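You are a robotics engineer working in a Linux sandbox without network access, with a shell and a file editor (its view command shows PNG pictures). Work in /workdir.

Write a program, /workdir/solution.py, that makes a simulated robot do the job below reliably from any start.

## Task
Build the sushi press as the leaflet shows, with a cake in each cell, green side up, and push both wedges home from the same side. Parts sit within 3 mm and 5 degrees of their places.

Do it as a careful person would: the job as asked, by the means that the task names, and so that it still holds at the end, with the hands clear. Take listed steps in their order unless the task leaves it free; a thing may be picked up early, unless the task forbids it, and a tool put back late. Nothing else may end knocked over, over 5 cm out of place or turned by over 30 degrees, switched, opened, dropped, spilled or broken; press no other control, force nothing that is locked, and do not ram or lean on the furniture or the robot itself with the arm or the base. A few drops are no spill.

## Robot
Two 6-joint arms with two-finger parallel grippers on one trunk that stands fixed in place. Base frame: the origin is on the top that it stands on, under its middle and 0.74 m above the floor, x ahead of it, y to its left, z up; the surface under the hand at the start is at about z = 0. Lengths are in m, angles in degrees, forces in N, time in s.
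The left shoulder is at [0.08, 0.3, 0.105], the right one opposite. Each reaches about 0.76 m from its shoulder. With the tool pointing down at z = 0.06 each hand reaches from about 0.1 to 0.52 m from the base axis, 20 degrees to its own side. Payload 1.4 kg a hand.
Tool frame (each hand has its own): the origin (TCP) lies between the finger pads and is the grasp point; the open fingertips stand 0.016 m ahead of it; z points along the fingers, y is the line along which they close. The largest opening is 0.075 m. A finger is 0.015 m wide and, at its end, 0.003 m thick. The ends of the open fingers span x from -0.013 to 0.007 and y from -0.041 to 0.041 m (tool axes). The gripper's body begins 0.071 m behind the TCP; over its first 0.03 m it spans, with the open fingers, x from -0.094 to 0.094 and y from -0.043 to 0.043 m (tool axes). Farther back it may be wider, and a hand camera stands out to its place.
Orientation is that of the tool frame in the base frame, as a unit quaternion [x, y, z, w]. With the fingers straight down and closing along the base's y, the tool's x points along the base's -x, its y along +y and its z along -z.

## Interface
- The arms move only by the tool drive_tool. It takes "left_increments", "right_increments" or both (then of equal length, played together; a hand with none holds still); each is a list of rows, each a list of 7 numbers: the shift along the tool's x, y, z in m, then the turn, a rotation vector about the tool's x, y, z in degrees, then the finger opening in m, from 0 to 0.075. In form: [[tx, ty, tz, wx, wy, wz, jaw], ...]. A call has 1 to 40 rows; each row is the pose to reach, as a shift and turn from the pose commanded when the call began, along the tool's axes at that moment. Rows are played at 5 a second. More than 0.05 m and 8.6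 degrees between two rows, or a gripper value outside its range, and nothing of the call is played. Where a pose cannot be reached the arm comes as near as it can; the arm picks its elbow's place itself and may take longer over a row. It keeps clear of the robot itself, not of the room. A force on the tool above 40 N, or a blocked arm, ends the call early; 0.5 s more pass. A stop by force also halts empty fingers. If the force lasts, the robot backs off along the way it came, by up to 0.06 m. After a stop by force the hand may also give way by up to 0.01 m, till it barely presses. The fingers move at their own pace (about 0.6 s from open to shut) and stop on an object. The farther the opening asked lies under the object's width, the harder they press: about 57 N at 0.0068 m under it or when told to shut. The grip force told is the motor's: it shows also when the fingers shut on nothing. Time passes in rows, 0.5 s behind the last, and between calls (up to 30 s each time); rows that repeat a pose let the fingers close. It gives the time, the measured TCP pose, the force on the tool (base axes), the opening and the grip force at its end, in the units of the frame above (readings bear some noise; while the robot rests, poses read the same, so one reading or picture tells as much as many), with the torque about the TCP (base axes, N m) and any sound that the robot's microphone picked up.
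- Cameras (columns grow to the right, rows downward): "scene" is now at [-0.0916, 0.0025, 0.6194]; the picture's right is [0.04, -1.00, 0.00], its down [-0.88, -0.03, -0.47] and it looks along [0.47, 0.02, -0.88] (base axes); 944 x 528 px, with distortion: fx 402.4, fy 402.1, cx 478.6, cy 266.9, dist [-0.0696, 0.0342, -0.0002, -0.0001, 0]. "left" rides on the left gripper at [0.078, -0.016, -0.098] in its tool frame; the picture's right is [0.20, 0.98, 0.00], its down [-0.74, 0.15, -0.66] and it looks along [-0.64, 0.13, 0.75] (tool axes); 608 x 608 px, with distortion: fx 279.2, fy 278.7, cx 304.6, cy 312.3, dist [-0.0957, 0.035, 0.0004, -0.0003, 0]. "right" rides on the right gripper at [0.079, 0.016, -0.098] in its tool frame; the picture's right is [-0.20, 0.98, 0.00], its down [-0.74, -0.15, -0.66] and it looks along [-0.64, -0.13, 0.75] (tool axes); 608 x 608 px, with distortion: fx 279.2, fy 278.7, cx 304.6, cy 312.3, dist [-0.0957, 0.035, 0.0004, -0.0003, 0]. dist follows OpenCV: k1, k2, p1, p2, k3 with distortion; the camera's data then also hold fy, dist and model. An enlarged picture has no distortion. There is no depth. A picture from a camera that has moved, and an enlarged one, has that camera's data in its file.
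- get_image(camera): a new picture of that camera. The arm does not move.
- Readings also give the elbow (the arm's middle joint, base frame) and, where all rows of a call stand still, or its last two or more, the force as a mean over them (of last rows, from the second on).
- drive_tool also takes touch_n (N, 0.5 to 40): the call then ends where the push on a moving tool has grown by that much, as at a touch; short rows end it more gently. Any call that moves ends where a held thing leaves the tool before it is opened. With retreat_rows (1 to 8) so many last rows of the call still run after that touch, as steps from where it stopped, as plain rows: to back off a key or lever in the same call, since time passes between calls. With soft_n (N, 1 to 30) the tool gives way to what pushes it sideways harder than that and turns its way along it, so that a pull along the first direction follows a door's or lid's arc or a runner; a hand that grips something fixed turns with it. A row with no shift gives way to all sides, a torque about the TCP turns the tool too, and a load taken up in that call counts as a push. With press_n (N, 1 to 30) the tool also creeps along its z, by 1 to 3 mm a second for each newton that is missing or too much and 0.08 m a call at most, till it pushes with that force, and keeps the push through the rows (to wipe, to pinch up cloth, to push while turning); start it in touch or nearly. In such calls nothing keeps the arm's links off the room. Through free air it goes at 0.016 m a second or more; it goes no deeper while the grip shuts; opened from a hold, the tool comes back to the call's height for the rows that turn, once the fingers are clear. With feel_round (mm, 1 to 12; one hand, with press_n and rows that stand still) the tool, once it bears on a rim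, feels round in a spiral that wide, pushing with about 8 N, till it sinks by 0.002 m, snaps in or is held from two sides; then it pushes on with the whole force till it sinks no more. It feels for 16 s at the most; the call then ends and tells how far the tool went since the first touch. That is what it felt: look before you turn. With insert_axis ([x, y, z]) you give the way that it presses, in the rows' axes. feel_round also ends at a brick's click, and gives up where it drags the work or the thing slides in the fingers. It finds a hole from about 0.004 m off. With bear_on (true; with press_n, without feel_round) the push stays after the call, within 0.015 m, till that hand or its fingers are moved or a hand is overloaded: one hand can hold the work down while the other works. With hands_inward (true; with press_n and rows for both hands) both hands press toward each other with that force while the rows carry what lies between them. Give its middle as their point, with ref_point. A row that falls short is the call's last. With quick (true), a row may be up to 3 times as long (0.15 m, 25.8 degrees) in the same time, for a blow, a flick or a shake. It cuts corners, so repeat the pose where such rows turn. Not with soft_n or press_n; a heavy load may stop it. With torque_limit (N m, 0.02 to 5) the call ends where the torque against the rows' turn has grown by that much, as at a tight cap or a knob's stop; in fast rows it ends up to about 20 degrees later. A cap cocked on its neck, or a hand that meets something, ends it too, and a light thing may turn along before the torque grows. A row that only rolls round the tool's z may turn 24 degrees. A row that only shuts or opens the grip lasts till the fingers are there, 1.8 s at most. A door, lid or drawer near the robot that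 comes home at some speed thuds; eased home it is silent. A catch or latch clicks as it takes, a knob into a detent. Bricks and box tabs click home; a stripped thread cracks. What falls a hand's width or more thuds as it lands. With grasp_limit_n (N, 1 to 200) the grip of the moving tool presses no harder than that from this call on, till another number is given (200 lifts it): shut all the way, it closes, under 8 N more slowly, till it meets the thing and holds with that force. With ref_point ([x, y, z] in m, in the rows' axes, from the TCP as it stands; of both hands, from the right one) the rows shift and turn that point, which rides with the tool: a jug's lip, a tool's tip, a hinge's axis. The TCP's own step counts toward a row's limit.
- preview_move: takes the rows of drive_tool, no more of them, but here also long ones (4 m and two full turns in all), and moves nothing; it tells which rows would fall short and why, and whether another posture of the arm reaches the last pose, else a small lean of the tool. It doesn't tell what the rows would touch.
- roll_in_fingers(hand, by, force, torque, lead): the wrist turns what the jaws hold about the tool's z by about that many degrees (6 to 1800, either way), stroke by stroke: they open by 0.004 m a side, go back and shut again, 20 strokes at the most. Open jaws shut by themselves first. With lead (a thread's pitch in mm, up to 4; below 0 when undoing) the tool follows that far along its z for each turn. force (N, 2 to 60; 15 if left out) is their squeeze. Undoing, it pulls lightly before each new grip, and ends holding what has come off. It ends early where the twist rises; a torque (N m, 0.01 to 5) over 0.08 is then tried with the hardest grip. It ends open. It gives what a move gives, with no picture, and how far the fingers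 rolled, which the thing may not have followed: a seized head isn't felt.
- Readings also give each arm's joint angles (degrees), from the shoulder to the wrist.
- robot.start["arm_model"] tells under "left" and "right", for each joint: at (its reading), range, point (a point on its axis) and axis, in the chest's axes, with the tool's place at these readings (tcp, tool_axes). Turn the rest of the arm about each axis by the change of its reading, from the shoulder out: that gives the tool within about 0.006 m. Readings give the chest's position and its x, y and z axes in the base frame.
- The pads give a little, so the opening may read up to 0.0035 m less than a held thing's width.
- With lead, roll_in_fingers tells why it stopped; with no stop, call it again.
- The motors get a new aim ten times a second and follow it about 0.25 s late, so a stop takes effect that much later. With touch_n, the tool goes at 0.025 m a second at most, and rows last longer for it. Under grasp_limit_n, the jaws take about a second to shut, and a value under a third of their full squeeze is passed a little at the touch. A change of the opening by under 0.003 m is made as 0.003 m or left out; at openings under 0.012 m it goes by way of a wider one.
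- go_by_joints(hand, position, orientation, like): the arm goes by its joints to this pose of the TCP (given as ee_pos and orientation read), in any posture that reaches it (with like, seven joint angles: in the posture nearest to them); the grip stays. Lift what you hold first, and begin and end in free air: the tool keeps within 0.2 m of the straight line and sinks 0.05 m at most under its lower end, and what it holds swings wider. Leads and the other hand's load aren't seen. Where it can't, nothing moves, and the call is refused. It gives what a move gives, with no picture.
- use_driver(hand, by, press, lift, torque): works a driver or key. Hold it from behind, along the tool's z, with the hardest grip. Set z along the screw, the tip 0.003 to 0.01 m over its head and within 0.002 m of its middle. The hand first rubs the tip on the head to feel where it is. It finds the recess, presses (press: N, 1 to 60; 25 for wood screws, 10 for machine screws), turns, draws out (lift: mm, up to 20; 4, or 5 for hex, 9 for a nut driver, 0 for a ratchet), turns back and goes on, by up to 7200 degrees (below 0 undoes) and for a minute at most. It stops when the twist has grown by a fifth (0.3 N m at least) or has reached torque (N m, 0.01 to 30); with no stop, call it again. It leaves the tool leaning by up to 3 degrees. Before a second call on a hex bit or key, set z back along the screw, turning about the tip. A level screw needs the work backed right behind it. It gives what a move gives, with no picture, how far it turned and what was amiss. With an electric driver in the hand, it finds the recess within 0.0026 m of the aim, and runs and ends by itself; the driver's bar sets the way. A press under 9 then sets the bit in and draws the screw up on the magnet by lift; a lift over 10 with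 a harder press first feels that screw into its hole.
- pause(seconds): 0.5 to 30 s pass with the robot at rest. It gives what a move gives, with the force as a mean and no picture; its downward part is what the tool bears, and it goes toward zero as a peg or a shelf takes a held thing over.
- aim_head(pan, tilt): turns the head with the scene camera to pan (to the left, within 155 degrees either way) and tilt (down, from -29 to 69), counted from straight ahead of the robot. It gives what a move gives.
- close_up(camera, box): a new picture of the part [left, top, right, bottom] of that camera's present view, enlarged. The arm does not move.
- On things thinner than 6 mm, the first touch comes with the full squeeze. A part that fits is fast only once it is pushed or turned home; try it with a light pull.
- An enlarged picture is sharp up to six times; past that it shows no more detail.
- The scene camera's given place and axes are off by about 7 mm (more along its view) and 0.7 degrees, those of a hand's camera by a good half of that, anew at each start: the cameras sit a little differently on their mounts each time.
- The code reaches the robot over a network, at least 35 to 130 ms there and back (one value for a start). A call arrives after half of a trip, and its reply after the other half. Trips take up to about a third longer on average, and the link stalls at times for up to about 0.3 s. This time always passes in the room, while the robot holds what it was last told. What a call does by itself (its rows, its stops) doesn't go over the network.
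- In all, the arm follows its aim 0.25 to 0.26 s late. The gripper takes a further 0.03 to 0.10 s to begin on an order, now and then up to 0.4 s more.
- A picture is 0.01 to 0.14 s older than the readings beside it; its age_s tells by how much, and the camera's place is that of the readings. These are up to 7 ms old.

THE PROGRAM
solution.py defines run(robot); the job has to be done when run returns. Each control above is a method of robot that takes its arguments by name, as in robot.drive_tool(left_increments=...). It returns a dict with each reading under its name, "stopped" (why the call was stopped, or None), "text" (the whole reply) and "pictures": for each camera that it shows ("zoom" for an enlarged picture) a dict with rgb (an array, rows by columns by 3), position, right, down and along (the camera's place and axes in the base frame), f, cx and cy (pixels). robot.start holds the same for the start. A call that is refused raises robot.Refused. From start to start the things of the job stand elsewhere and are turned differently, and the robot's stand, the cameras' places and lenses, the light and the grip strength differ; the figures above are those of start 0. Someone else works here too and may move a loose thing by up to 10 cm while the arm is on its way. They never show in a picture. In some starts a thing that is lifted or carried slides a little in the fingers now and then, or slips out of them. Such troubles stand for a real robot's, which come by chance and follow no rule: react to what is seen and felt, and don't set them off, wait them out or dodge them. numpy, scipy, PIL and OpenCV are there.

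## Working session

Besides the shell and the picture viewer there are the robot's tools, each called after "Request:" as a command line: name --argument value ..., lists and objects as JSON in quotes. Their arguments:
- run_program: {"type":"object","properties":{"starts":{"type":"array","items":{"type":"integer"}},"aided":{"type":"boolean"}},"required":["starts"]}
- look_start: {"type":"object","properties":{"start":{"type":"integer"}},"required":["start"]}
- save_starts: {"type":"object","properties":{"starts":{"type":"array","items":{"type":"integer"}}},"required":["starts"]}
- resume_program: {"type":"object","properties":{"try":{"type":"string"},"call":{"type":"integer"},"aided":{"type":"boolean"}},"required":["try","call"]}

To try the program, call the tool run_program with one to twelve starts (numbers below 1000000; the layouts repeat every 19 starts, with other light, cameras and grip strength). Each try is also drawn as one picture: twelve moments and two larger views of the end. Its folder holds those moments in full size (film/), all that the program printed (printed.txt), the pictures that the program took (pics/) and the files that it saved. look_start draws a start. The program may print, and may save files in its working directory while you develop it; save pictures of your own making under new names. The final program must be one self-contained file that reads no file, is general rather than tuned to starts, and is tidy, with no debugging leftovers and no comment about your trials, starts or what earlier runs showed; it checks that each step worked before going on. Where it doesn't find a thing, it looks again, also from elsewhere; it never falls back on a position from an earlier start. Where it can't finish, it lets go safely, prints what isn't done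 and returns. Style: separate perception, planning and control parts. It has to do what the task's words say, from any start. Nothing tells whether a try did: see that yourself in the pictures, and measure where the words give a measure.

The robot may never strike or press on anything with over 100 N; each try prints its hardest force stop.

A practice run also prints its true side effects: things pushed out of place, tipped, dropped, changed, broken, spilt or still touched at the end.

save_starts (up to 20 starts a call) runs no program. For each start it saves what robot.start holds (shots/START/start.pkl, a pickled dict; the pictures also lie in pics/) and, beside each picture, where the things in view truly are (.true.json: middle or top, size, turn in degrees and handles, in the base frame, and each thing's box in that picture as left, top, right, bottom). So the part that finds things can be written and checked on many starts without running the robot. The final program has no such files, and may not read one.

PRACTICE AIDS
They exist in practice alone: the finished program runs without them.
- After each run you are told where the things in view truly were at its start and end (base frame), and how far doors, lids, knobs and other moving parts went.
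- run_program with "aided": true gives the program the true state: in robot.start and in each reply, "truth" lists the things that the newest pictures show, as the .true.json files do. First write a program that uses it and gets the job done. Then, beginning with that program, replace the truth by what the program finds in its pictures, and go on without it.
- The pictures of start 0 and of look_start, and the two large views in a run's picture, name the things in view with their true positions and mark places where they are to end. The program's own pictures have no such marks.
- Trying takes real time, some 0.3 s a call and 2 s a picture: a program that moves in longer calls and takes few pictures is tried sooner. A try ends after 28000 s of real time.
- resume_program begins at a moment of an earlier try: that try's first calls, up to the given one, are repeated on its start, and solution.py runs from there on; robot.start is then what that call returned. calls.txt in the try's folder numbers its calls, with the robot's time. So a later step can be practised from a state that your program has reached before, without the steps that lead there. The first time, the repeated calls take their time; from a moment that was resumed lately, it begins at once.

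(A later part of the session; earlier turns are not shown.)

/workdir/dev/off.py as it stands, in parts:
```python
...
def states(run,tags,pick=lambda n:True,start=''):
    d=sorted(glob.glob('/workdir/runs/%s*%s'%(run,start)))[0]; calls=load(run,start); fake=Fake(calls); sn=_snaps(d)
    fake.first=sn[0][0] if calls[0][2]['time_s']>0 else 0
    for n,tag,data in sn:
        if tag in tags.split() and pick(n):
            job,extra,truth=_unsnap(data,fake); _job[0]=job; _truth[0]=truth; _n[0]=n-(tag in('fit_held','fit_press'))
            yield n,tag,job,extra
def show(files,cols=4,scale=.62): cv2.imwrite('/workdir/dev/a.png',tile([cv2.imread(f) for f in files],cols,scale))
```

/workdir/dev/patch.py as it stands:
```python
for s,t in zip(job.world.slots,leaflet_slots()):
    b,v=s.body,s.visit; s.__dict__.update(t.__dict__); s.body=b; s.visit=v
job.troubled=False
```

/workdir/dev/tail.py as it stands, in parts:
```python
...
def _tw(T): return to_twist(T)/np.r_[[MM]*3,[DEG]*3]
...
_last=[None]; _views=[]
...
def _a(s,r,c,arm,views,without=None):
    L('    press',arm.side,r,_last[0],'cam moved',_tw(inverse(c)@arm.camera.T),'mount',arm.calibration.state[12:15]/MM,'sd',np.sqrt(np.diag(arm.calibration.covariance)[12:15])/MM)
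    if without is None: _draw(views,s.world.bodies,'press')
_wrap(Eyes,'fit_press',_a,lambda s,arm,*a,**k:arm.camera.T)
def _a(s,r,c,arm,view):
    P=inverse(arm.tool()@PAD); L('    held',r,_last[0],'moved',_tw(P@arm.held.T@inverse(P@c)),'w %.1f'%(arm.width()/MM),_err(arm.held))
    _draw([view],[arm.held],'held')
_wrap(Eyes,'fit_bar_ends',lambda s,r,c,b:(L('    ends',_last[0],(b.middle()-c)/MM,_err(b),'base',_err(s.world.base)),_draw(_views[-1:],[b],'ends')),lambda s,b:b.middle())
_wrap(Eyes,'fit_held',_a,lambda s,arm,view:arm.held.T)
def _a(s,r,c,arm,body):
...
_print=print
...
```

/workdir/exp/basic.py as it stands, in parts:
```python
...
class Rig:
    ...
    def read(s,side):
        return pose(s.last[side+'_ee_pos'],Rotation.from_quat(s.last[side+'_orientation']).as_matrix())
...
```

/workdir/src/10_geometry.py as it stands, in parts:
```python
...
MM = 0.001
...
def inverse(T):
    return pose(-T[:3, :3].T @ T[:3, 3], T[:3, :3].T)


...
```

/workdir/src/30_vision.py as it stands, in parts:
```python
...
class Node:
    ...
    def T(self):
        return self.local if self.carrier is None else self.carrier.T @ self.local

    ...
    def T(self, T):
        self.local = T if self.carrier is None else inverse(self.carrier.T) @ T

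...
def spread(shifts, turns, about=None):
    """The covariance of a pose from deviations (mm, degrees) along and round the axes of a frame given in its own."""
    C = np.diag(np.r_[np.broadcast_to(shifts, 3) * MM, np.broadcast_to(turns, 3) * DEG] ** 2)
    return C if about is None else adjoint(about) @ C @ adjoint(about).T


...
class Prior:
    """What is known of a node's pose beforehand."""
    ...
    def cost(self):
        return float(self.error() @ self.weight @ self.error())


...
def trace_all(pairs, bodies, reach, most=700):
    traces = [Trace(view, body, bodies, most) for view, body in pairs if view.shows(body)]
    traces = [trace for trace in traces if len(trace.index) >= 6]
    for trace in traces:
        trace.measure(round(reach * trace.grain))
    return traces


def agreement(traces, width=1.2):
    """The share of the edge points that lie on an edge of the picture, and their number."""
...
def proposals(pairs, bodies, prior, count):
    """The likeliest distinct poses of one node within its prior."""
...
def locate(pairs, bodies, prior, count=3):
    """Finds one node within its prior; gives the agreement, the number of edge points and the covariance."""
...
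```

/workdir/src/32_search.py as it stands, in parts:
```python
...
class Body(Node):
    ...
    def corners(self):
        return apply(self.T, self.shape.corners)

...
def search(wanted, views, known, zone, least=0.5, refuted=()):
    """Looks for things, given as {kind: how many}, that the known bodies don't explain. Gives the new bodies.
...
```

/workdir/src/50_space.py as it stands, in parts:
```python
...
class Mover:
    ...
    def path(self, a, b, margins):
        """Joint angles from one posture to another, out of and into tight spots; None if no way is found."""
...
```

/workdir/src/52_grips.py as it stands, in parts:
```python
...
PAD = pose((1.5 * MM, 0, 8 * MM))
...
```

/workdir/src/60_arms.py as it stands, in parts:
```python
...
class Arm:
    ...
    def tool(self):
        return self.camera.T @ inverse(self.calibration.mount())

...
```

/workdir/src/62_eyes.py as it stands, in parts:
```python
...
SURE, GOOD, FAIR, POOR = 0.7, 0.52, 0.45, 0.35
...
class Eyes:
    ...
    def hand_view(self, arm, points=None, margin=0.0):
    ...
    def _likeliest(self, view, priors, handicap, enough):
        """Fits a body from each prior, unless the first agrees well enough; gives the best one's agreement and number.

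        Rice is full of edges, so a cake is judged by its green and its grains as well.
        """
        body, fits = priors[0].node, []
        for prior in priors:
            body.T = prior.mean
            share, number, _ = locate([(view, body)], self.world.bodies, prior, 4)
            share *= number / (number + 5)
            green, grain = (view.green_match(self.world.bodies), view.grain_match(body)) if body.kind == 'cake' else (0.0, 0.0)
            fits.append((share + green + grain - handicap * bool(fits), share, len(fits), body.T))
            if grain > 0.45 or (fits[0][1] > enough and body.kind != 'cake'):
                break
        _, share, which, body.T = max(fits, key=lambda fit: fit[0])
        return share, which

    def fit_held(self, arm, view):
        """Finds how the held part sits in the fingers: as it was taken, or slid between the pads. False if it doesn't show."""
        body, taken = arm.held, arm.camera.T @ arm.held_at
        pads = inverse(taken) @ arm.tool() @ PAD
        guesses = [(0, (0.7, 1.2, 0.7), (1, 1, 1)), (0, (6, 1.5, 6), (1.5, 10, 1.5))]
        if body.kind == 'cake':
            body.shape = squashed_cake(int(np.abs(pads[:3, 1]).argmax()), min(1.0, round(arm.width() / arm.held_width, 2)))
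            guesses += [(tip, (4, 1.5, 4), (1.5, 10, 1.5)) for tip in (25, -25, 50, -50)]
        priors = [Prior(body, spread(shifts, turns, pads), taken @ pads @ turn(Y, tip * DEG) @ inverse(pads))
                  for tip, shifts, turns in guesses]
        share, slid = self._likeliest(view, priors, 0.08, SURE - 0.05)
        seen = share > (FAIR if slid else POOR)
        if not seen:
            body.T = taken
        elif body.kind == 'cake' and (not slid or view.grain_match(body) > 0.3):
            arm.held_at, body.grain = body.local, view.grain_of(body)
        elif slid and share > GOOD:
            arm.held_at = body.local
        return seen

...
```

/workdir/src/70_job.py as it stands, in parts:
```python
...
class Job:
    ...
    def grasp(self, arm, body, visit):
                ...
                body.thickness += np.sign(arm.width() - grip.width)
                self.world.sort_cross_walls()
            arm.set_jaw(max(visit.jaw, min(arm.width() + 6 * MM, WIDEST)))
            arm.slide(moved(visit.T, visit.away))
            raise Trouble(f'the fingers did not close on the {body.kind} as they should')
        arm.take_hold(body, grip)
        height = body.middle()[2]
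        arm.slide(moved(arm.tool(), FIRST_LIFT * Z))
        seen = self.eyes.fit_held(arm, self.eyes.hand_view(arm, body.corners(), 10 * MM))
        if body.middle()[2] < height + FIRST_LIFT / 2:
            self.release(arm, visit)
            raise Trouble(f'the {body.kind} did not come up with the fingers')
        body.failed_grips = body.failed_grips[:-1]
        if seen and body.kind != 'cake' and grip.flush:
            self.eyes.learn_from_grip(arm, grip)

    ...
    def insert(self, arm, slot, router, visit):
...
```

```bash
cd /workdir && n=$(grep -n "not to be seen" runs/050_start37/dev.txt | head -1 | cut -d: -f1); head -$n runs/050_start37/dev.txt | grep -v " q[01]\|shut\|sweep" | tail -78 | cut -c1-165
```

```text
 172  777 #357       drive left 4 [16.8 -0.   9.9] {'touch_n': 8.0} F [ 2.  -1.1  1.5] w 10.5   
 172  779 #357     feel_to left 4.0 [ 2.1 -0.7  3.3] 1.2 deg
 172  779 #357 !! The near long wall stuck short of its place.
 174  780 #359     check False 0.67/825 [0. 0. 0. 0. 0. 0.]
 176  780 #361     held True 0.76/240 moved [ 0.  -0.1 -0.1 -0.1  0.1  0.1] w 10.5 err [ 4.5  3.3 -2. ] yaw 93/-87 tilt 0/1
 176  780 #361     press left True 0.59/454 cam moved [-0.7  1.7 -3.  -0.2 -0.1 -0.2] mount [0.6 4.2 4.6] sd [0.5 0.6 0.5]
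 177  780 #362       drive left 2 [-1.1  0.5  3.6] {'touch_n': 8.0} F [-1.4  2.  -1.2] w 10.5   
 177  782 #362     feel_to left 1.3 [-1.2 -0.6 -0.3] 0.7 deg
 178  782 #363     held True 0.78/239 moved [-0. -0.  0. -0.  0.  0.] w 10.5 err [ 2.3  2.8 -1. ] yaw 93/-87 tilt 1/1
 178  782 #363     press left True 0.56/457 cam moved [-0.4  0.3 -0.3 -0.  -0.1 -0. ] mount [0.6 4.3 4.5] sd [0.5 0.6 0.5]
 179  782 #364       drive left 2 [0.1 0.6 0.5] {'touch_n': 8.0} F [-0.6 -0.5  0.4] w 10.5   
 179  784 #364     feel_to left 1.6 [-1.2 -0.9 -0.5] 0.7 deg
 179  784 #365       drive left 2 [-0.1  0.1  0.1] {'touch_n': 8.0} F [ 0.5 -1.3 -0.2] w 10.5   
 179  785 #365     feel_to left 1.3 [-0.8  0.5 -0.8] 0.6 deg
 180  785 #366     held True 0.70/237 moved [ 0.   0.  -0.  -0.   0.1  0. ] w 10.5 err [ 1.6  2.7 -0.7] yaw 93/-87 tilt 1/1
 180  785 #366     press left True 0.55/410 cam moved [ 0.1 -0.  -0.4  0.1 -0.1 -0. ] mount [0.6 4.3 4.4] sd [0.5 0.6 0.5]
 181  785 #367       drive left 2 [-0.5  0.1  0.3] {'touch_n': 8.0} F [-0.5 -0.7 -0.5] w 10.5   
 181  787 #367     feel_to left 1.2 [-0.4  1.  -0.5] 0.7 deg
 182  787 #368     held True 0.77/239 moved [-0.1 -0.   0.1  0.  -0.1  0. ] w 10.5 err [ 1.1  2.5 -0.2] yaw 93/-87 tilt 1/1
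 182  787 #368     press left True 0.55/438 cam moved [-0.4 -0.1 -0.2 -0.   0.   0. ] mount [0.6 4.4 4.4] sd [0.5 0.6 0.5]
 183  787 #369       drive left 2 [-0.1  0.3  0. ] {'touch_n': 8.0} F [ 0.8 -1.  -0.6] w 10.5   
 183  789 #369     feel_to left 0.7 [-0.5  0.3 -0.2] 0.5 deg
 183  789 #370       drive left 3 [10.7 -0.2  6.3] {'touch_n': 8.0} F [1.1 0.6 0.3] w 10.5   
 183  790 #370     feel_to left 1.3 [-0.8 -0.9  0.6] 0.2 deg
 185  794 #373     press left True 0.64/663 cam moved [ 0.1  0.2  1.  -0.   0.2  0.1] mount [0.6 4.4 4.3] sd [0.5 0.6 0.5]
 186  794 #373     seated True 0.76/283 [ 0.   0.  -0.1] TRUE [-0.7 -0.   0. ] 0.4 deg err [ 1.6  1.7 -0.1] yaw 94/-87 tilt 0/0
 190  794 #373 PICK left end wall left w10 tilt 40 cam-low jaw 28 g2.7 c0.0 drop None at [475.2 172.9  52.8] 
 195  807 #377     loose end wall True 0.71/243 moved [ 1.7 -1.2 -1.   0.6 -0.3  0.7] cam [-0.6 -0.1  0.1  0.  -0.2 -0.2] err [0.8 3.9 1. ] yaw 103/-77 tilt 5/5
 196  809 #379       drive left 4 [13.5  0.1 16.1] {'touch_n': 5.0} F [-1.3 -0.4  0.8] w 28.4   
 196  811 #379     feel_to left 1.7 [ 0.2 -0.6  1.6] 0.4 deg
 196  811 #380       drive left 2 [2.7 0.  3.2] {'touch_n': 5.0} F [-0.5 -0.2  0.6] w 28.4   
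 196  812 #380     feel_to left 1.2 [ 0.6 -0.5  1. ] 0.4 deg
 199  815 #384     held True 0.87/95 moved [-0.4 -0.1 -0.  -0.6 -0.3  0.1] w 8.9 err [1.  3.6 1.6] yaw 103/-77 tilt 5/5
 200  815 #385     check False 0.68/1507 [0. 0. 0. 0. 0. 0.]
 201  815 #386 PUT left w10 tilt 45 cam-low jaw 20 g0.0 c1.3 drop 0.0 at [318.   52.5  70.9]
 206  824 #389     held True 0.68/97 moved [-0.1  0.   0.1  0.1  0.2 -0.1] w 8.9 err [0.1 1.6 0.5] yaw -177/3 tilt 0/0
 208  827 #392     held True 0.69/91 moved [ 0.1  0.1 -0.1  0.3 -0.2 -0.2] w 8.9 err [1.  2.6 0.1] yaw -177/3 tilt 1/0
 208  827 #392     press left True 0.68/649 cam moved [-0.3  0.5 -1.   0.1  0.  -0. ] mount [0.5 4.3 4.4] sd [0.4 0.6 0.5]
 209  827 #393       drive left 2 [-0.4  0.2  1.1] {'touch_n': 8.0} F [ 0.4 -0.4  1.5] w 8.9   
 209  829 #393     feel_to left 1.1 [-0.1 -0.9  0.6] 0.5 deg
 209  829 #394       drive left 4 [15.3 -0.2 15.4] {'touch_n': 5.0} F [-0.8 -0.7  0.3] w 8.9   
 209  830 #394     feel_to left 1.8 [-0.7  0.6  1.6] 0.3 deg
 210  830 #395     held True 0.70/63 moved [ 0.  -0.1  0.  -0.2  0.1  0.1] w 8.9 err [-0.6  2.4 -0.1] yaw -177/3 tilt 0/0
 211  830 #395     press left True 0.64/428 cam moved [-0.6  0.4 -0.3  0.1  0.1 -0.1] mount [0.5 4.4 4.3] sd [0.5 0.6 0.5]
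 211  830 #396       drive left 2 [0.2 0.4 0.6] {'touch_n': 8.0} F [ 0.1 -0.6  0.9] w 8.9   
 211  832 #396     feel_to left 2.0 [-0.9  0.1  1.8] 0.3 deg
 212  832 #397       drive left 2 [ 0.3 -0.1  0.9] {'touch_n': 8.0} F [-0.4 -0.5  0.4] w 8.9   
 212  833 #397     feel_to left 0.8 [-0.7  0.   0.4] 0.2 deg
 213  833 #398     held True 0.79/91 moved [-1.1  0.3  2.9 -3.  -0.3 -2.7] w 8.9 err [ 2.2  6.3 -0.4] yaw -173/3 tilt 0/0
 213  833 #398     press left True 0.63/422 cam moved [-0.1  0.  -0.2 -0.   0.1  0. ] mount [0.5 4.4 4.3] sd [0.5 0.6 0.5]
 214  833 #399       drive left 3 [ 1.1  0.1 -2.6] {'touch_n': 8.0} F [ 1.  -1.7 -0.2] w 8.9   
 214  836 #399     feel_to left 2.4 [ 0.2  2.3 -0.2] 1.0 deg
 215  836 #400       drive left 2 [ 0.  -1.1 -0.1] {'touch_n': 8.0} F [0.6 0.1 0.8] w 8.9   
 215  836 #400     feel_to left 2.4 [ 0.   2.3 -0.5] 0.8 deg
 215  836 #401     held True 0.76/79 moved [-0.1 -0.1  0.1 -0.1  0.1 -0.1] w 8.9 err [ 1.6  4.6 -0.3] yaw -176/0 tilt 1/1
 216  836 #401     press left True 0.42/446 cam moved [ 0.1 -2.4  3.2 -0.3  0.5  0.2] mount [0.5 4.4 4.3] sd [0.5 0.6 0.5]
 217  836 #402       drive left 2 [ 0.5 -2.1 -3.8] {'touch_n': 8.0} F [ 0.3  0.1 -0.5] w 8.9   
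 217  838 #402     feel_to left 3.6 [ 1.7  3.  -1.1] 0.8 deg
 217  838 #403       drive left 2 [ 0.2 -1.3 -0.8] {'touch_n': 8.0} F [ 1.1 -0.2  0.2] w 8.9   
 217  839 #403     feel_to left 3.1 [ 1.1  2.7 -1.2] 0.8 deg
 218  839 #404     held True 0.70/55 moved [-0.  -0.  -0.2 -0.2  0.2 -0.1] w 8.9 err [ 3.4  5.4 -2.4] yaw -177/-1 tilt 1/1
 218  839 #404     press left True 0.54/497 cam moved [-0.6  3.8 -0.9  0.7  0.2  0.1] mount [0.4 4.5 4.3] sd [0.5 0.6 0.5]
 219  839 #405       drive left 2 [ 1.  -1.3  1.8] {'touch_n': 8.0} F [ 1.4 -0.4  0.6] w 8.9   
 219  841 #405     feel_to left 3.5 [-1.   3.1 -1.3] 0.8 deg
 220  841 #406       drive left 2 [-0.8 -1.4 -0. ] {'touch_n': 8.0} F [ 0.2  2.7 -0.3] w 8.9   
 220  842 #406     feel_to left 3.5 [-1.3  3.1 -0.9] 1.0 deg
 220  842 #407       drive left 3 [ 6.  -1.5  6.9] {'touch_n': 8.0} F [-0.1  2.1  4. ] w 8.9   
 220  843 #407     feel_to left 3.2 [0.8 2.3 2.1] 0.8 deg
 221  843 #408     held True 0.75/86 moved [-0.   0.  -0.   0.1  0.1  0.4] w 8.9 err [ 2.1  4.2 -1.5] yaw -177/0 tilt 1/2
 222  843 #409       drive left 4 [12.5 -1.2 11.9] {'touch_n': 8.0} F [ 0.8  0.4 -0.2] w 8.9 stopped in row 3 (left hand): the force on the tool changed by as much  
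 223  845 #410       drive left 3 [12.8 -3.1  8.7] {'touch_n': 12.8} F [-1.1  2.2  0.6] w 8.9 stopped in row 3 (left hand): the force on the tool changed by as much 
 223  846 #411       drive left 3 [12.8 -4.   4.9] {'touch_n': 16.799999999999997} F [-5.   1.5 13.7] w 8.9   
 223  848 #411     feel_to left 10.0 [5.1 1.7 8.5] 2.2 deg
 223  848 #411 !! The left end wall stuck short of its place.
 227  849 #414     check False 0.14/628 [0. 0. 0. 0. 0. 0.]
 228  849 #415 !! The left end wall: a long wall does not show in its groove.
 239  868 #422       drive left 10 [-61.1   0.3  32.5] {} F [ 0.8 -2.3 -2.3] w 8.9  ['heard: thud, thud'] 
 246  871 #428 !! The left end wall: the press is not to be seen.
```

View /workdir/runs/050_start37/film.png

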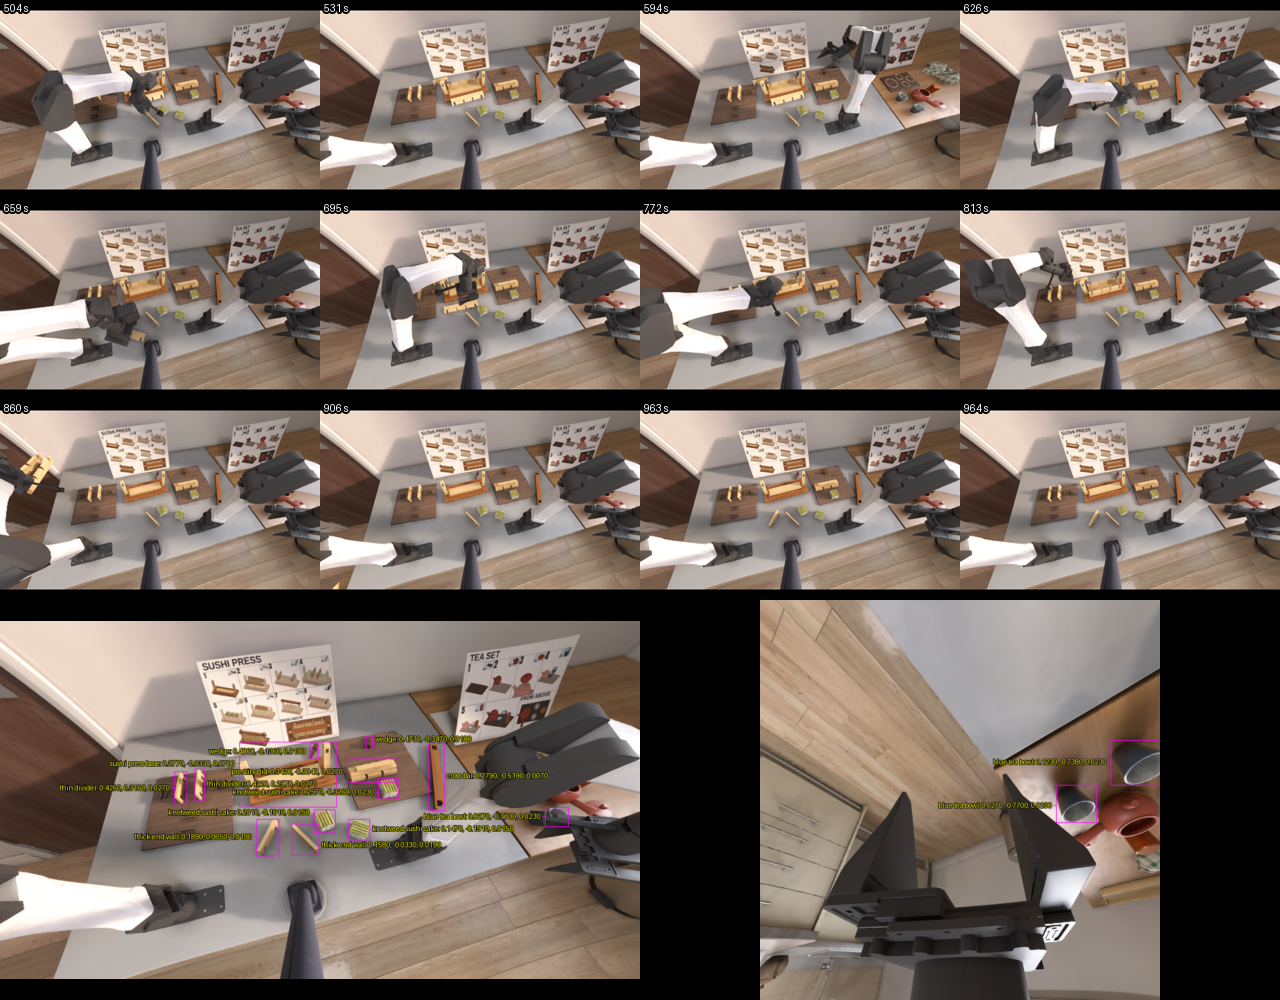

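```bash
cd /workdir && cat dev/off.py dev/q.py; grep -n "^def locate" -A32 src/30_vision.py; grep -n "^class Prior" -A22 src/30_vision.py
```

```text
# offline access to the snapshots of a run with the present code
import sys,os,glob,pickle; sys.path.insert(0,'/workdir')
os.environ['REPLAY']='1'; os.makedirs('/tmp/off',exist_ok=True); os.system('rm -rf /tmp/off/ov'); os.chdir('/tmp/off')
for f in sorted(glob.glob('/workdir/src/*.py'))+['/workdir/dev/tail.py']: exec(compile(open(f).read(),f,'exec'))
from dev.pics import *; from dev.tile import tile
_SNAP[0]=False; _log=sys.stdout
class Fake:
    def __init__(s,calls): s.calls=calls
    def close_up(s,**kw):
        _n[0]+=1; c=s.calls[_n[0]-s.first]; assert c[0]=='close_up',c[0]
        _truth[0]=c[2].get('truth') or _truth[0]
        return dict(c[2],pictures={'zoom':pic(c)})
    class Refused(Exception): pass
def states(run,tags,pick=lambda n:True,start=''):
    d=sorted(glob.glob('/workdir/runs/%s*%s'%(run,start)))[0]; calls=load(run,start); fake=Fake(calls); sn=_snaps(d)
    fake.first=sn[0][0] if calls[0][2]['time_s']>0 else 0
    for n,tag,data in sn:
        if tag in tags.split() and pick(n):
            job,extra,truth=_unsnap(data,fake); _job[0]=job; _truth[0]=truth; _n[0]=n-(tag in('fit_held','fit_press'))
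            yield n,tag,job,extra
def show(files,cols=4,scale=.62): cv2.imwrite('/workdir/dev/a.png',tile([cv2.imread(f) for f in files],cols,scale))
exec(open('/workdir/dev/off.py').read())
import sys,collections
_log=open('/dev/null','w')
for st in sys.argv[2:]:
  _print(st,end=': ')
  for n,tag,job,extra in states(sys.argv[1],'put',start=st):
    w=job.world
    if not 2<=len(w.press())<=7: continue
    view=job.eyes.scene_view(w.base.corners(),10*MM); out=[]
    for b in w.press()[1:3]:
        T=b.T
        sh,nu,_=locate([(view,b)],w.bodies,Prior(b,spread(0.7,0.5)),3); b.T=T
        out.append('%.2f/%d'%(sh,nu))
    _print(n,*out,end=' | ')
  _print()
444:def locate(pairs, bodies, prior, count=3):
445-    """Finds one node within its prior; gives the agreement, the number of edge points and the covariance."""
446-    node, results = prior.node, []
447-    for T in proposals(pairs, bodies, prior, count):
448-        node.T = T
449-        refine(pairs, bodies, [prior], 7)
450-        traces, covariances = refine(pairs, bodies, [prior], 4)
451-        share, number = agreement(traces)
452-        results.append((share - 0.002 * prior.cost(), share, number, covariances[node], node.T))
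453-    _, share, number, covariance, node.T = max(results, key=lambda r: r[0])
454-    return share, number, covariance
455-
338:class Prior:
339-    """What is known of a node's pose beforehand."""
340-
341-    def __init__(self, node, covariance, mean=None):
342-        self.node, self.covariance, self.weight = node, covariance, np.linalg.inv(covariance)
343-        self.mean = node.T if mean is None else mean
344-
345-    def error(self):
346-        return to_twist(inverse(self.mean) @ self.node.T)
347-
348-    def cost(self):
349-        return float(self.error() @ self.weight @ self.error())
350-
351-
352-def noise(trace):
353-    """The deviation of one edge point in pixels, widened because neighbours err alike."""
354-    depth = np.linalg.norm(trace.view.camera.T[:3, 3] - trace.body.T[:3, 3])
355-    return (1.2 + 0.4 * MM * trace.view.focal[0] / max(depth, 0.1)) * max(1.0, len(trace.index) / 150) ** 0.5
356-
357-
358-def adjust(traces, priors, widths):
359-    """Moves the nodes that have a prior till the edges fit; gives each node's covariance."""
360-    span = {prior.node: slice(6 * i, 6 * i + 6) for i, prior in enumerate(priors)}
```

```bash
cd /workdir && python3 - <<'E'
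import sys; sys.path.insert(0,'dev'); from ed import *
sub('src/62_eyes.py','''            fits.append((share + green + grain - handicap * bool(fits), share, len(fits), body.T))
''','''            fits.append((share + green + grain - handicap * bool(fits) - 0.002 * prior.cost(), share, len(fits), body.T))
''','''    def fit_held(self, arm, view):
        """Finds how the held part sits in the fingers: as it was taken, or slid between the pads. False if it doesn't show."""
        body, taken = arm.held, arm.camera.T @ arm.held_at
        pads = inverse(taken) @ arm.tool() @ PAD
        guesses = [(0, (0.7, 1.2, 0.7), (1, 1, 1)), (0, (6, 1.5, 6), (1.5, 10, 1.5))]
''','''    def fit_held(self, arm, view, first=False):
        """Finds how the held part sits in the fingers: as it was taken, or slid between the pads. False if it doesn't show.

        The first look also tells where the pads are, which a hard part then keeps to.
        """
        body, taken = arm.held, arm.camera.T @ arm.held_at
        pads, off = inverse(taken) @ arm.tool() @ PAD, 1.0 if first or body.kind == 'cake' else 0.4
        guesses = [(0, (0.7, 1.2 * off, 0.7), (off, 1, off)), (0, (6, 1.5 * off, 6), (1.5 * off, 10, 1.5 * off))]
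''','''        elif slid and share > GOOD:
''','''        elif (first or slid) and share > GOOD:
''')
sub('src/70_job.py','''self.eyes.hand_view(arm, body.corners(), 10 * MM))
        if body.middle''','''self.eyes.hand_view(arm, body.corners(), 10 * MM), first=True)
        if body.middle''')
sub('dev/tail.py','''def _a(s,r,c,arm,view):
    P=''','''def _a(s,r,c,arm,view,**k):
    P=''',"lambda s,arm,view:arm.held.T)","lambda s,arm,view,**k:arm.held.T)")
E
cat > dev/q.py <<'E'
exec(open('/workdir/dev/off.py').read())
import sys,re
_log=open('/dev/null','w')
for spec in sys.argv[1:]:
  run,st=spec.split(':'); d=sorted(glob.glob('/workdir/runs/%s*%s'%(run,st)))[0]
  old={int(m.group(1)):m.group(2) for m in re.finditer(r'#(\d+) +held (.*?) w ',open(d+'/dev.txt').read())}
  first=True; at=None; cnt=0
  for n,tag,job,extra in states(run,'fit_held pick',start=st):
    if tag=='pick': first=True; continue
    arm=extra[0]; b=arm.held
    if b.kind=='cake': continue
    if not first and at is not None: arm.held_at=at
    try: view=job.eyes.hand_view(arm)
    except AssertionError: continue
    T0=arm.camera.T@arm.held_at
    r=job.eyes.fit_held(arm,view,first=first); P=inverse(arm.tool()@PAD); mv=_tw(P@b.T@inverse(P@T0)); cnt+=1
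    if b.kind=='bar' and not first: arm.held_at=b.local
    o=np.array(re.search(r'\[(.*)\]',old.get(n,'[0]')).group(1).split(),float)
    if not r or (not first and (np.abs(mv[[1,3,5]]).max()>.8 or np.abs(mv).max()>1.3 or np.abs(o).max()>1.3)): _print(spec,n,b.kind,'first' if first else '',r,_last[0],mv,'| old',old.get(n))
    at=arm.held_at; first=False
  _print(spec,cnt)
E
(python3 dev/q.py 050:37 048:37 048:20 048:33 048:38 > /tmp/q1.txt 2>&1 &  python3 dev/q.py 048:21 048:30 048:31 048:32 048:34 > /tmp/q2.txt 2>&1; wait); cat /tmp/q1.txt /tmp/q2.txt | cut -c1-170 | tail -60
```

```text
050:37 398 end wall  True 0.70/70 [ 0.  -0.1  0.1  0.1 -0.  -0. ] | old True 0.79/91 moved [-1.1  0.3  2.9 -3.  -0.3 -2.7]
050:37 25
048:37 189 end wall  True 0.79/162 [ 2.9 -0.  12.  -0.1 -9.   0.3] | old True 0.79/160 moved [ 3.1 -0.1 11.6 -0.1 -9.4  0.4]
048:37 8
048:20 172 divider  False 0.13/130 [-0. -0.  0.  0. -0.  0.] | old True 0.73/130 moved [-0.1  0.   0.   0.1 -0.1 -0.1]
048:20 175 divider  False 0.14/119 [-0. -0.  0. -0.  0.  0.] | old True 0.74/118 moved [ 0.  -0.  -0.1  0.   0.   0. ]
048:20 200 divider  False 0.26/127 [-0. -0.  0.  0.  0. -0.] | old True 0.71/128 moved [-0.1  0.   0.   0.  -0.  -0. ]
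048:20 44
048:33 100 long wall  False 0.33/447 [ 0.  0. -0.  0. -0.  0.] | old True 0.69/448 moved [ 0.1 -0.1 -0.  -0.1  0.3 -0.1]
048:33 103 long wall  False 0.11/451 [ 0.  0. -0.  0. -0. -0.] | old True 0.68/453 moved [-0.  0.  0.  0.  0.  0.]
048:33 160 end wall  False 0.19/77 [-0.  0. -0.  0.  0. -0.] | old True 0.87/78 moved [ 0.1 -0.  -0.1  0.2 -0.  -0.1]
048:33 166 end wall  False 0.16/60 [-0.  0. -0. -0.  0. -0.] | old True 0.86/59 moved [ 0.1 -0.   0.  -0.1 -0.1  0. ]
048:33 228 divider  False 0.23/140 [ 0.  0. -0. -0.  0.  0.] | old True 0.74/140 moved [ 0.  0.  0. -0.  0.  0.]
048:33 232 divider  False 0.13/129 [ 0.  0. -0. -0. -0.  0.] | old True 0.77/129 moved [-0.  -0.1 -0.1  0.  -0.  -0. ]
048:33 235 divider  False 0.13/122 [ 0.  0. -0.  0.  0. -0.] | old True 0.74/121 moved [ 0.1  0.1 -0.  -0.1  0.  -0. ]
048:33 262 divider  False 0.15/135 [ 0.  0. -0. -0.  0.  0.] | old True 0.81/135 moved [-0. -0. -0. -0. -0.  0.]
048:33 264 divider  False 0.13/127 [ 0.  0. -0.  0.  0. -0.] | old True 0.80/127 moved [-0.  -0.  -0.1  0.  -0.1 -0. ]
048:33 267 divider  False 0.14/115 [ 0.  0. -0. -0. -0. -0.] | old True 0.78/116 moved [ 0. -0. -0.  0.  0.  0.]
048:33 421 bar  True 0.64/280 [-0.1 -0.   0.  -0.2  0.   0.1] | old True 0.68/278 moved [ 1.1 -0.  -1.3 -1.6 -0.6  0.6]
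048:33 38
048:38 40
048:21 192 divider  False 0.13/103 [ 0.  0. -0.  0.  0. -0.] | old True 0.78/102 moved [-0.1 -0.  -0.   0.  -0.1  0.1]
048:21 195 divider  False 0.13/95 [ 0.  0. -0.  0. -0.  0.] | old True 0.77/95 moved [ 0.1 -0.  -0.   0.1 -0.  -0. ]
048:21 217 divider  False 0.13/137 [-0.  0. -0. -0.  0. -0.] | old True 0.84/138 moved [-0.   0.1  0.2  0.2  0.1 -0.1]
048:21 221 divider  False 0.13/137 [-0.  0. -0.  0. -0. -0.] | old True 0.76/138 moved [-0. -0. -0.  0. -0.  0.]
048:21 223 divider  False 0.14/130 [-0.  0. -0. -0.  0. -0.] | old True 0.78/130 moved [ 0.  0. -0.  0. -0. -0.]
048:21 226 divider  False 0.14/115 [-0.  0. -0.  0. -0. -0.] | old True 0.70/119 moved [ 0.1  0.1  0.  -0.1  0.  -0.1]
048:21 37
048:30 97 long wall  True 0.73/158 [ 0.6  0.1 -0.6  0.2  3.5 -0. ] | old True 0.74/159 moved [ 0.9  0.1 -1.   0.3  3.7  0. ]
048:30 99 long wall  True 0.77/157 [ 0.6  0.1 -0.6  0.3  3.5 -0. ] | old True 0.77/157 moved [ 0.   0.  -0.1  0.1 -0.  -0. ]
048:30 125 long wall  True 0.71/206 [ 0.2 -0.3  1.   0.2 -1.4  0. ] | old True 0.72/203 moved [ 1.4 -0.5  0.3 -0.  -0.1 -0.1]
048:30 160 end wall  False 0.17/153 [-0. -0. -0.  0. -0. -0.] | old True 0.86/153 moved [-0.  -0.  -0.1  0.1 -0.1  0. ]
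048:30 191 end wall  False 0.14/70 [ 0.  0. -0.  0.  0.  0.] | old True 0.70/70 moved [ 0.  -0.1  0.1 -0.3  0.  -0. ]
048:30 215 divider  False 0.21/140 [-0. -0. -0.  0.  0. -0.] | old True 0.78/138 moved [ 2.7 -0.9  1.2 -1.  -1.9  0.2]
048:30 217 divider  False 0.25/140 [-0. -0. -0.  0.  0. -0.] | old True 0.77/138 moved [ 0.  -0.   0.  -0.1  0.   0.1]
048:30 220 divider  False 0.29/140 [-0. -0. -0.  0. -0.  0.] | old True 0.77/138 moved [-0.1  0.1  0.1  0.1 -0.1 -0.1]
048:30 224 divider  True 0.59/124 [ 2.2 -0.3  4.2 -0.7 -2.7 -0.1] | old True 0.73/126 moved [-0.1 -0.1 -0.1 -0.2  0.1  0. ]
048:30 250 divider  False 0.17/121 [-0.  0. -0. -0. -0. -0.] | old True 0.81/120 moved [ 0.1 -0.  -0.1 -0.3  0.2 -0.1]
048:30 257 divider  False 0.17/101 [ 0.  0. -0. -0. -0.  0.] | old True 0.76/101 moved [ 0.  0.  0. -0. -0. -0.]
048:30 401 lid  True 0.63/440 [ 0.2 -0.   0.2  0.2  2.1  0.1] | old True 0.63/439 moved [ 0.1 -0.   0.3  0.4  2.2  0.1]
048:30 403 lid  True 0.66/425 [ 0.1 -0.   0.1  0.3  2.2  0.1] | old True 0.66/425 moved [-0.1  0.1 -0.   0.   0.1 -0. ]
048:30 40
048:31 209 divider  False 0.16/138 [-0.  0. -0.  0.  0.  0.] | old True 0.78/138 moved [ 0.1  0.1 -0.1  0.   0.2 -0.2]
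048:31 213 divider  False 0.14/132 [-0.  0. -0.  0.  0.  0.] | old True 0.73/132 moved [-0.1 -0.  -0.   0.1 -0.1  0.1]
048:31 217 divider  False 0.15/113 [-0.  0. -0.  0.  0.  0.] | old True 0.72/114 moved [-0.  -0.  -0.  -0.  -0.1  0. ]
048:31 273 divider  False 0.24/102 [ 0. -0. -0. -0.  0. -0.] | old True 0.77/103 moved [ 0.  -0.1  0.1  0.1  0.   0.1]
048:31 37
048:32 35
048:34 150 end wall  False 0.14/72 [-0.  0.  0. -0. -0. -0.] | old True 0.87/71 moved [-0.   0.   0.1 -0.2 -0.1  0.2]
048:34 153 end wall  False 0.14/75 [-0.  0.  0.  0.  0.  0.] | old True 0.85/75 moved [ 0.  -0.  -0.  -0.1  0.   0. ]
048:34 155 end wall  False 0.14/78 [-0.  0.  0. -0. -0. -0.] | old True 0.87/77 moved [ 0.  0.  0.  0. -0.  0.]
048:34 158 end wall  False 0.14/69 [-0.  0.  0.  0. -0.  0.] | old True 0.78/70 moved [ 0.  -0.  -0.1 -0.1 -0.1 -0.1]
048:34 162 end wall  False 0.29/59 [-0.  0.  0.  0.  0.  0.] | old True 0.73/60 moved [ 0.  -0.1  0.1 -0.3 -0.  -0.1]
048:34 216 divider  False 0.13/123 [-0.  0.  0. -0.  0.  0.] | old True 0.86/122 moved [-0.   0.1  0.2 -0.2 -0.1 -0.1]
048:34 219 divider  False 0.14/111 [-0.  0.  0.  0.  0.  0.] | old True 0.87/109 moved [-0.   0.  -0.   0.  -0.  -0.1]
048:34 222 divider  False 0.16/102 [-0.  0.  0. -0. -0.  0.] | old True 0.86/102 moved [-0.   0.  -0.  -0.   0.1 -0.1]
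048:34 244 divider  False 0.14/140 [-0.  0.  0.  0.  0.  0.] | old True 0.88/140 moved [-0.1  0.   0.1  0.1 -0.1 -0. ]
048:34 248 divider  False 0.18/128 [ 0.  0.  0.  0. -0.  0.] | old True 0.87/128 moved [ 0.   0.  -0.   0.1  0.1 -0. ]
048:34 251 divider  False 0.14/114 [ 0.  0.  0. -0. -0. -0.] | old True 0.86/114 moved [ 0.1 -0.  -0.1 -0.   0.1 -0. ]
048:34 41
```

```bash
cd /workdir && sed -i 's/    if not r or (not first/    if os.environ.get("ALL") and 130<n<165 or not os.environ.get("ALL") and not r or (not first/' dev/q.py && ALL=1 python3 dev/q.py 048:34 2>&1 | cut -c1-170 | head; awk '{n=substr($3,2)+0} n>=134 && n<=153' runs/048_start34/dev.txt | grep "held\|PICK\|PUT\|loose" | cut -c1-150
```

```text
048:34 143 end wall first True 0.89/77 [-0.5  0.3 -0.5  1.1  0.  -0. ] | old True 0.89/77 moved [-0.5  0.3 -0.5  1.1  0.  -0. ]
048:34 150 end wall  False 0.14/72 [-0.  0.  0. -0. -0. -0.] | old True 0.87/71 moved [-0.   0.   0.1 -0.2 -0.1  0.2]
048:34 153 end wall  False 0.14/75 [-0.  0.  0.  0.  0.  0.] | old True 0.85/75 moved [ 0.  -0.  -0.  -0.1  0.   0. ]
048:34 155 end wall  False 0.14/78 [-0.  0.  0. -0. -0. -0.] | old True 0.87/77 moved [ 0.  0.  0.  0. -0.  0.]
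048:34 158 end wall  False 0.14/69 [-0.  0.  0.  0. -0.  0.] | old True 0.78/70 moved [ 0.  -0.  -0.1 -0.1 -0.1 -0.1]
048:34 162 end wall  False 0.29/59 [-0.  0.  0.  0.  0.  0.] | old True 0.73/60 moved [ 0.  -0.1  0.1 -0.3 -0.  -0.1]
048:34 41
 443  293 #136     loose end wall True 0.73/265 moved [-0.6  1.9  3.7  1.3 -0.1  0.4] cam [-0.8 -1.2  0.2  0.1 -0.  -0.1] err [ 4.7 -6.4  1.2] yaw 2/3
 447  301 #143     held True 0.89/77 moved [-0.5  0.3 -0.5  1.1  0.  -0. ] w 9.1 err [ 4.  -8.1  1.8] yaw 2/2 tilt 7/7
 450  301 #145 PUT left w10 tilt 30 cam-low jaw 20 g0.0 c2.3 drop 0.004 at [323.5  38.9  75.7]
 457  310 #150     held True 0.87/71 moved [-0.   0.   0.1 -0.2 -0.1  0.2] w 9.1 err [ 1.9 -6.5 -0.7] yaw -1/0 tilt 0/0
 460  313 #153     held True 0.85/75 moved [ 0.  -0.  -0.  -0.1  0.   0. ] w 9.1 err [ 1.2 -6.3 -0.5] yaw -1/0 tilt 0/0
```

```bash
cd /workdir && cat > dev/q2.py <<'E'
exec(open('/workdir/dev/off.py').read())
_log=open('/dev/null','w')
at=None
for n,tag,job,extra in states('048','fit_held',lambda n:n in(143,150),start='34'):
    arm=extra[0]; b=arm.held; view=job.eyes.hand_view(arm)
    _print(n,'snap local vs held_at',_tw(inverse(arm.held_at)@b.local), None if at is None else _tw(inverse(at)@b.local))
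    if at is not None: arm.held_at=at
    taken=arm.camera.T@arm.held_at; pads=inverse(taken)@arm.tool()@PAD
    for off in (1,.4):
      for sh,tu in (((0.7, 1.2 * off, 0.7), (off, 1, off)), ((6, 1.5 * off, 6), (1.5 * off, 10, 1.5 * off))):
        p=Prior(b,spread(sh,tu,pads),taken); b.T=taken
        t=trace_all([(view,b)],job.world.bodies,3); _print('  at mean',agreement(t),len(list(proposals([(view,b)],job.world.bodies,p,4))),[_tw(inverse(taken)@T).round(1).tolist() for T in proposals([(view,b)],job.world.bodies,p,4)][:2]); b.T=taken
        _print(off,locate([(view,b)],job.world.bodies,p,4)[:2],p.cost(),_tw(inverse(taken)@b.T))
    job.eyes.fit_held(arm,view,first=True); at=arm.held_at
E
python3 dev/q2.py | cut -c1-200; grep -n "^def proposals" -A36 src/30_vision.py
```

```text
143 snap local vs held_at [0. 0. 0. 0. 0. 0.] None
  at mean (0.5335463629169444, 76) 4 [[0.3, -0.7, 0.6, -1.2, -0.2, -0.4], [0.6, -0.8, -0.2, -0.7, -0.7, -0.5]]
1 (0.8889675829908394, 77) 2.285925242191497 [ 0.2 -0.8  0.7 -1.   0.  -0.5]
  at mean (0.5335463629169444, 76) 4 [[1.3, -1.1, 2.1, -0.8, -2.6, -1.0], [2.4, -0.7, -0.9, -0.2, -2.2, -0.9]]
1 (0.8934250568533312, 76) 0.6414717948301188 [ 0.  -0.8  0.6 -1.   0.2 -0.5]
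  at mean (0.5335463629169444, 76) 4 [[-0.5, -0.7, 0.6, -0.7, 0.4, -0.4], [0.2, -0.6, -0.9, -0.2, 0.5, -0.3]]
0.4 (0.842913639569916, 76) 4.0114664425668405 [ 0.1 -0.7  0.8 -0.5 -0.  -0.4]
  at mean (0.5335463629169444, 76) 4 [[-2.4, -0.8, 1.2, -0.7, 1.6, -0.1], [1.9, -0.8, 0.1, -1.0, 0.1, -0.8]]
0.4 (0.8789508152159726, 76) 1.8496358214633526 [-0.5 -0.8  1.2 -0.7  0.  -0.5]
150 snap local vs held_at [ 0.2 -0.8  0.7 -1.   0.  -0.5] [0. 0. 0. 0. 0. 0.]
  at mean (0.1358680452717046, 73) 4 [[-0.1, -0.1, 0.3, -0.1, -0.2, -0.3], [-0.6, 0.4, -1.7, 0.8, 0.8, 0.3]]
1 (0.1426376554449043, 71) 0.050359110481193556 [ 0.   0.1  0.   0.   0.  -0.1]
  at mean (0.1358680452717046, 73) 4 [[-0.4, -0.4, 2.1, 0.4, -1.9, -0.6], [1.1, 0.1, -0.6, 1.6, -3.0, -0.6]]
1 (0.1442456497987188, 69) 0.023937412103429125 [ 0.2  0.1 -0.3 -0.   0.3 -0.1]
  at mean (0.1358680452717046, 73) 1 [[0.0, 0.2, -0.6, -0.2, 0.7, 0.0]]
0.4 (0.14222848258959872, 71) 0.11021102095155443 [-0.   0.1  0.   0.   0.1 -0. ]
  at mean (0.1358680452717046, 73) 4 [[0.3, 0.1, -0.2, 0.2, 0.3, -0.1], [-5.3, -0.8, 4.0, -0.2, 0.0, -0.3]]
0.4 (0.14356678231333372, 72) 0.07136674600360383 [ 0.   0.1 -0.2  0.   0.3 -0. ]
410:def proposals(pairs, bodies, prior, count):
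411-    """The likeliest distinct poses of one node within its prior."""
412-    node, root = prior.node, np.linalg.cholesky(prior.covariance)
413-    traces = trace_all(pairs, bodies, 1, max(60, 360 // len(pairs)))
414-    if not traces:
415-        return [node.T]
416-    J = np.vstack([trace.linearise()[1][node] for trace in traces]) @ root
417-    reach = int(np.clip(2.8 * np.percentile(np.linalg.norm(J, axis=1), 80), 6, 90))
418-    for trace in traces:
419-        trace.measure(reach)
420-    strength = np.vstack([t.strength for t in traces])
421-    padded, rows = np.pad(strength, ((0, 0), (1, 1))), np.arange(len(J))
422-    rng = np.random.default_rng(0)
423-    draws = rng.normal(size=(2500, 6)) * rng.uniform(0.3, 1.4, (2500, 1))
424-    width = max(reach / 12, 1.5)
425-    while True:
426-        field = ndimage.grey_dilation(padded, structure=-0.35 * (np.arange(-int(2 * width), int(2 * width) + 1)[None] / width) ** 2)
427-        field = np.maximum(field, 0).astype(np.float32)
428-        columns = np.clip(np.rint(draws @ J.T).astype(int) + reach + 1, 0, 2 * reach + 2)
429-        score = field[rows, columns].mean(1) - 0.003 * (draws ** 2).sum(1)
430-        kept = []
431-        for i in np.argsort(-score)[:400]:
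432-            if all(np.abs(J[::7] @ (draws[i] - k)).mean() > max(0.6 * width, 1.5) for k in kept):
433-                kept.append(draws[i])
434-            if len(kept) == 16:
435-                break
436-        if width <= 1.5:
437-            return [node.T @ from_twist(root @ k) for k in kept[:count]]
438-        jitter = np.linalg.cholesky(np.linalg.inv(J.T @ J / len(J) / (0.5 * width) ** 2 + 6 * np.eye(6)))
439-        draws = np.repeat(kept, 80, 0)
440-        draws += rng.normal(size=draws.shape) @ jitter.T * rng.uniform(0, 1.3, (len(draws), 1))
441-        width = max(width / 1.7, 1.5)
442-
443-
444-def locate(pairs, bodies, prior, count=3):
445-    """Finds one node within its prior; gives the agreement, the number of edge points and the covariance."""
446-    node, results = prior.node, []
```

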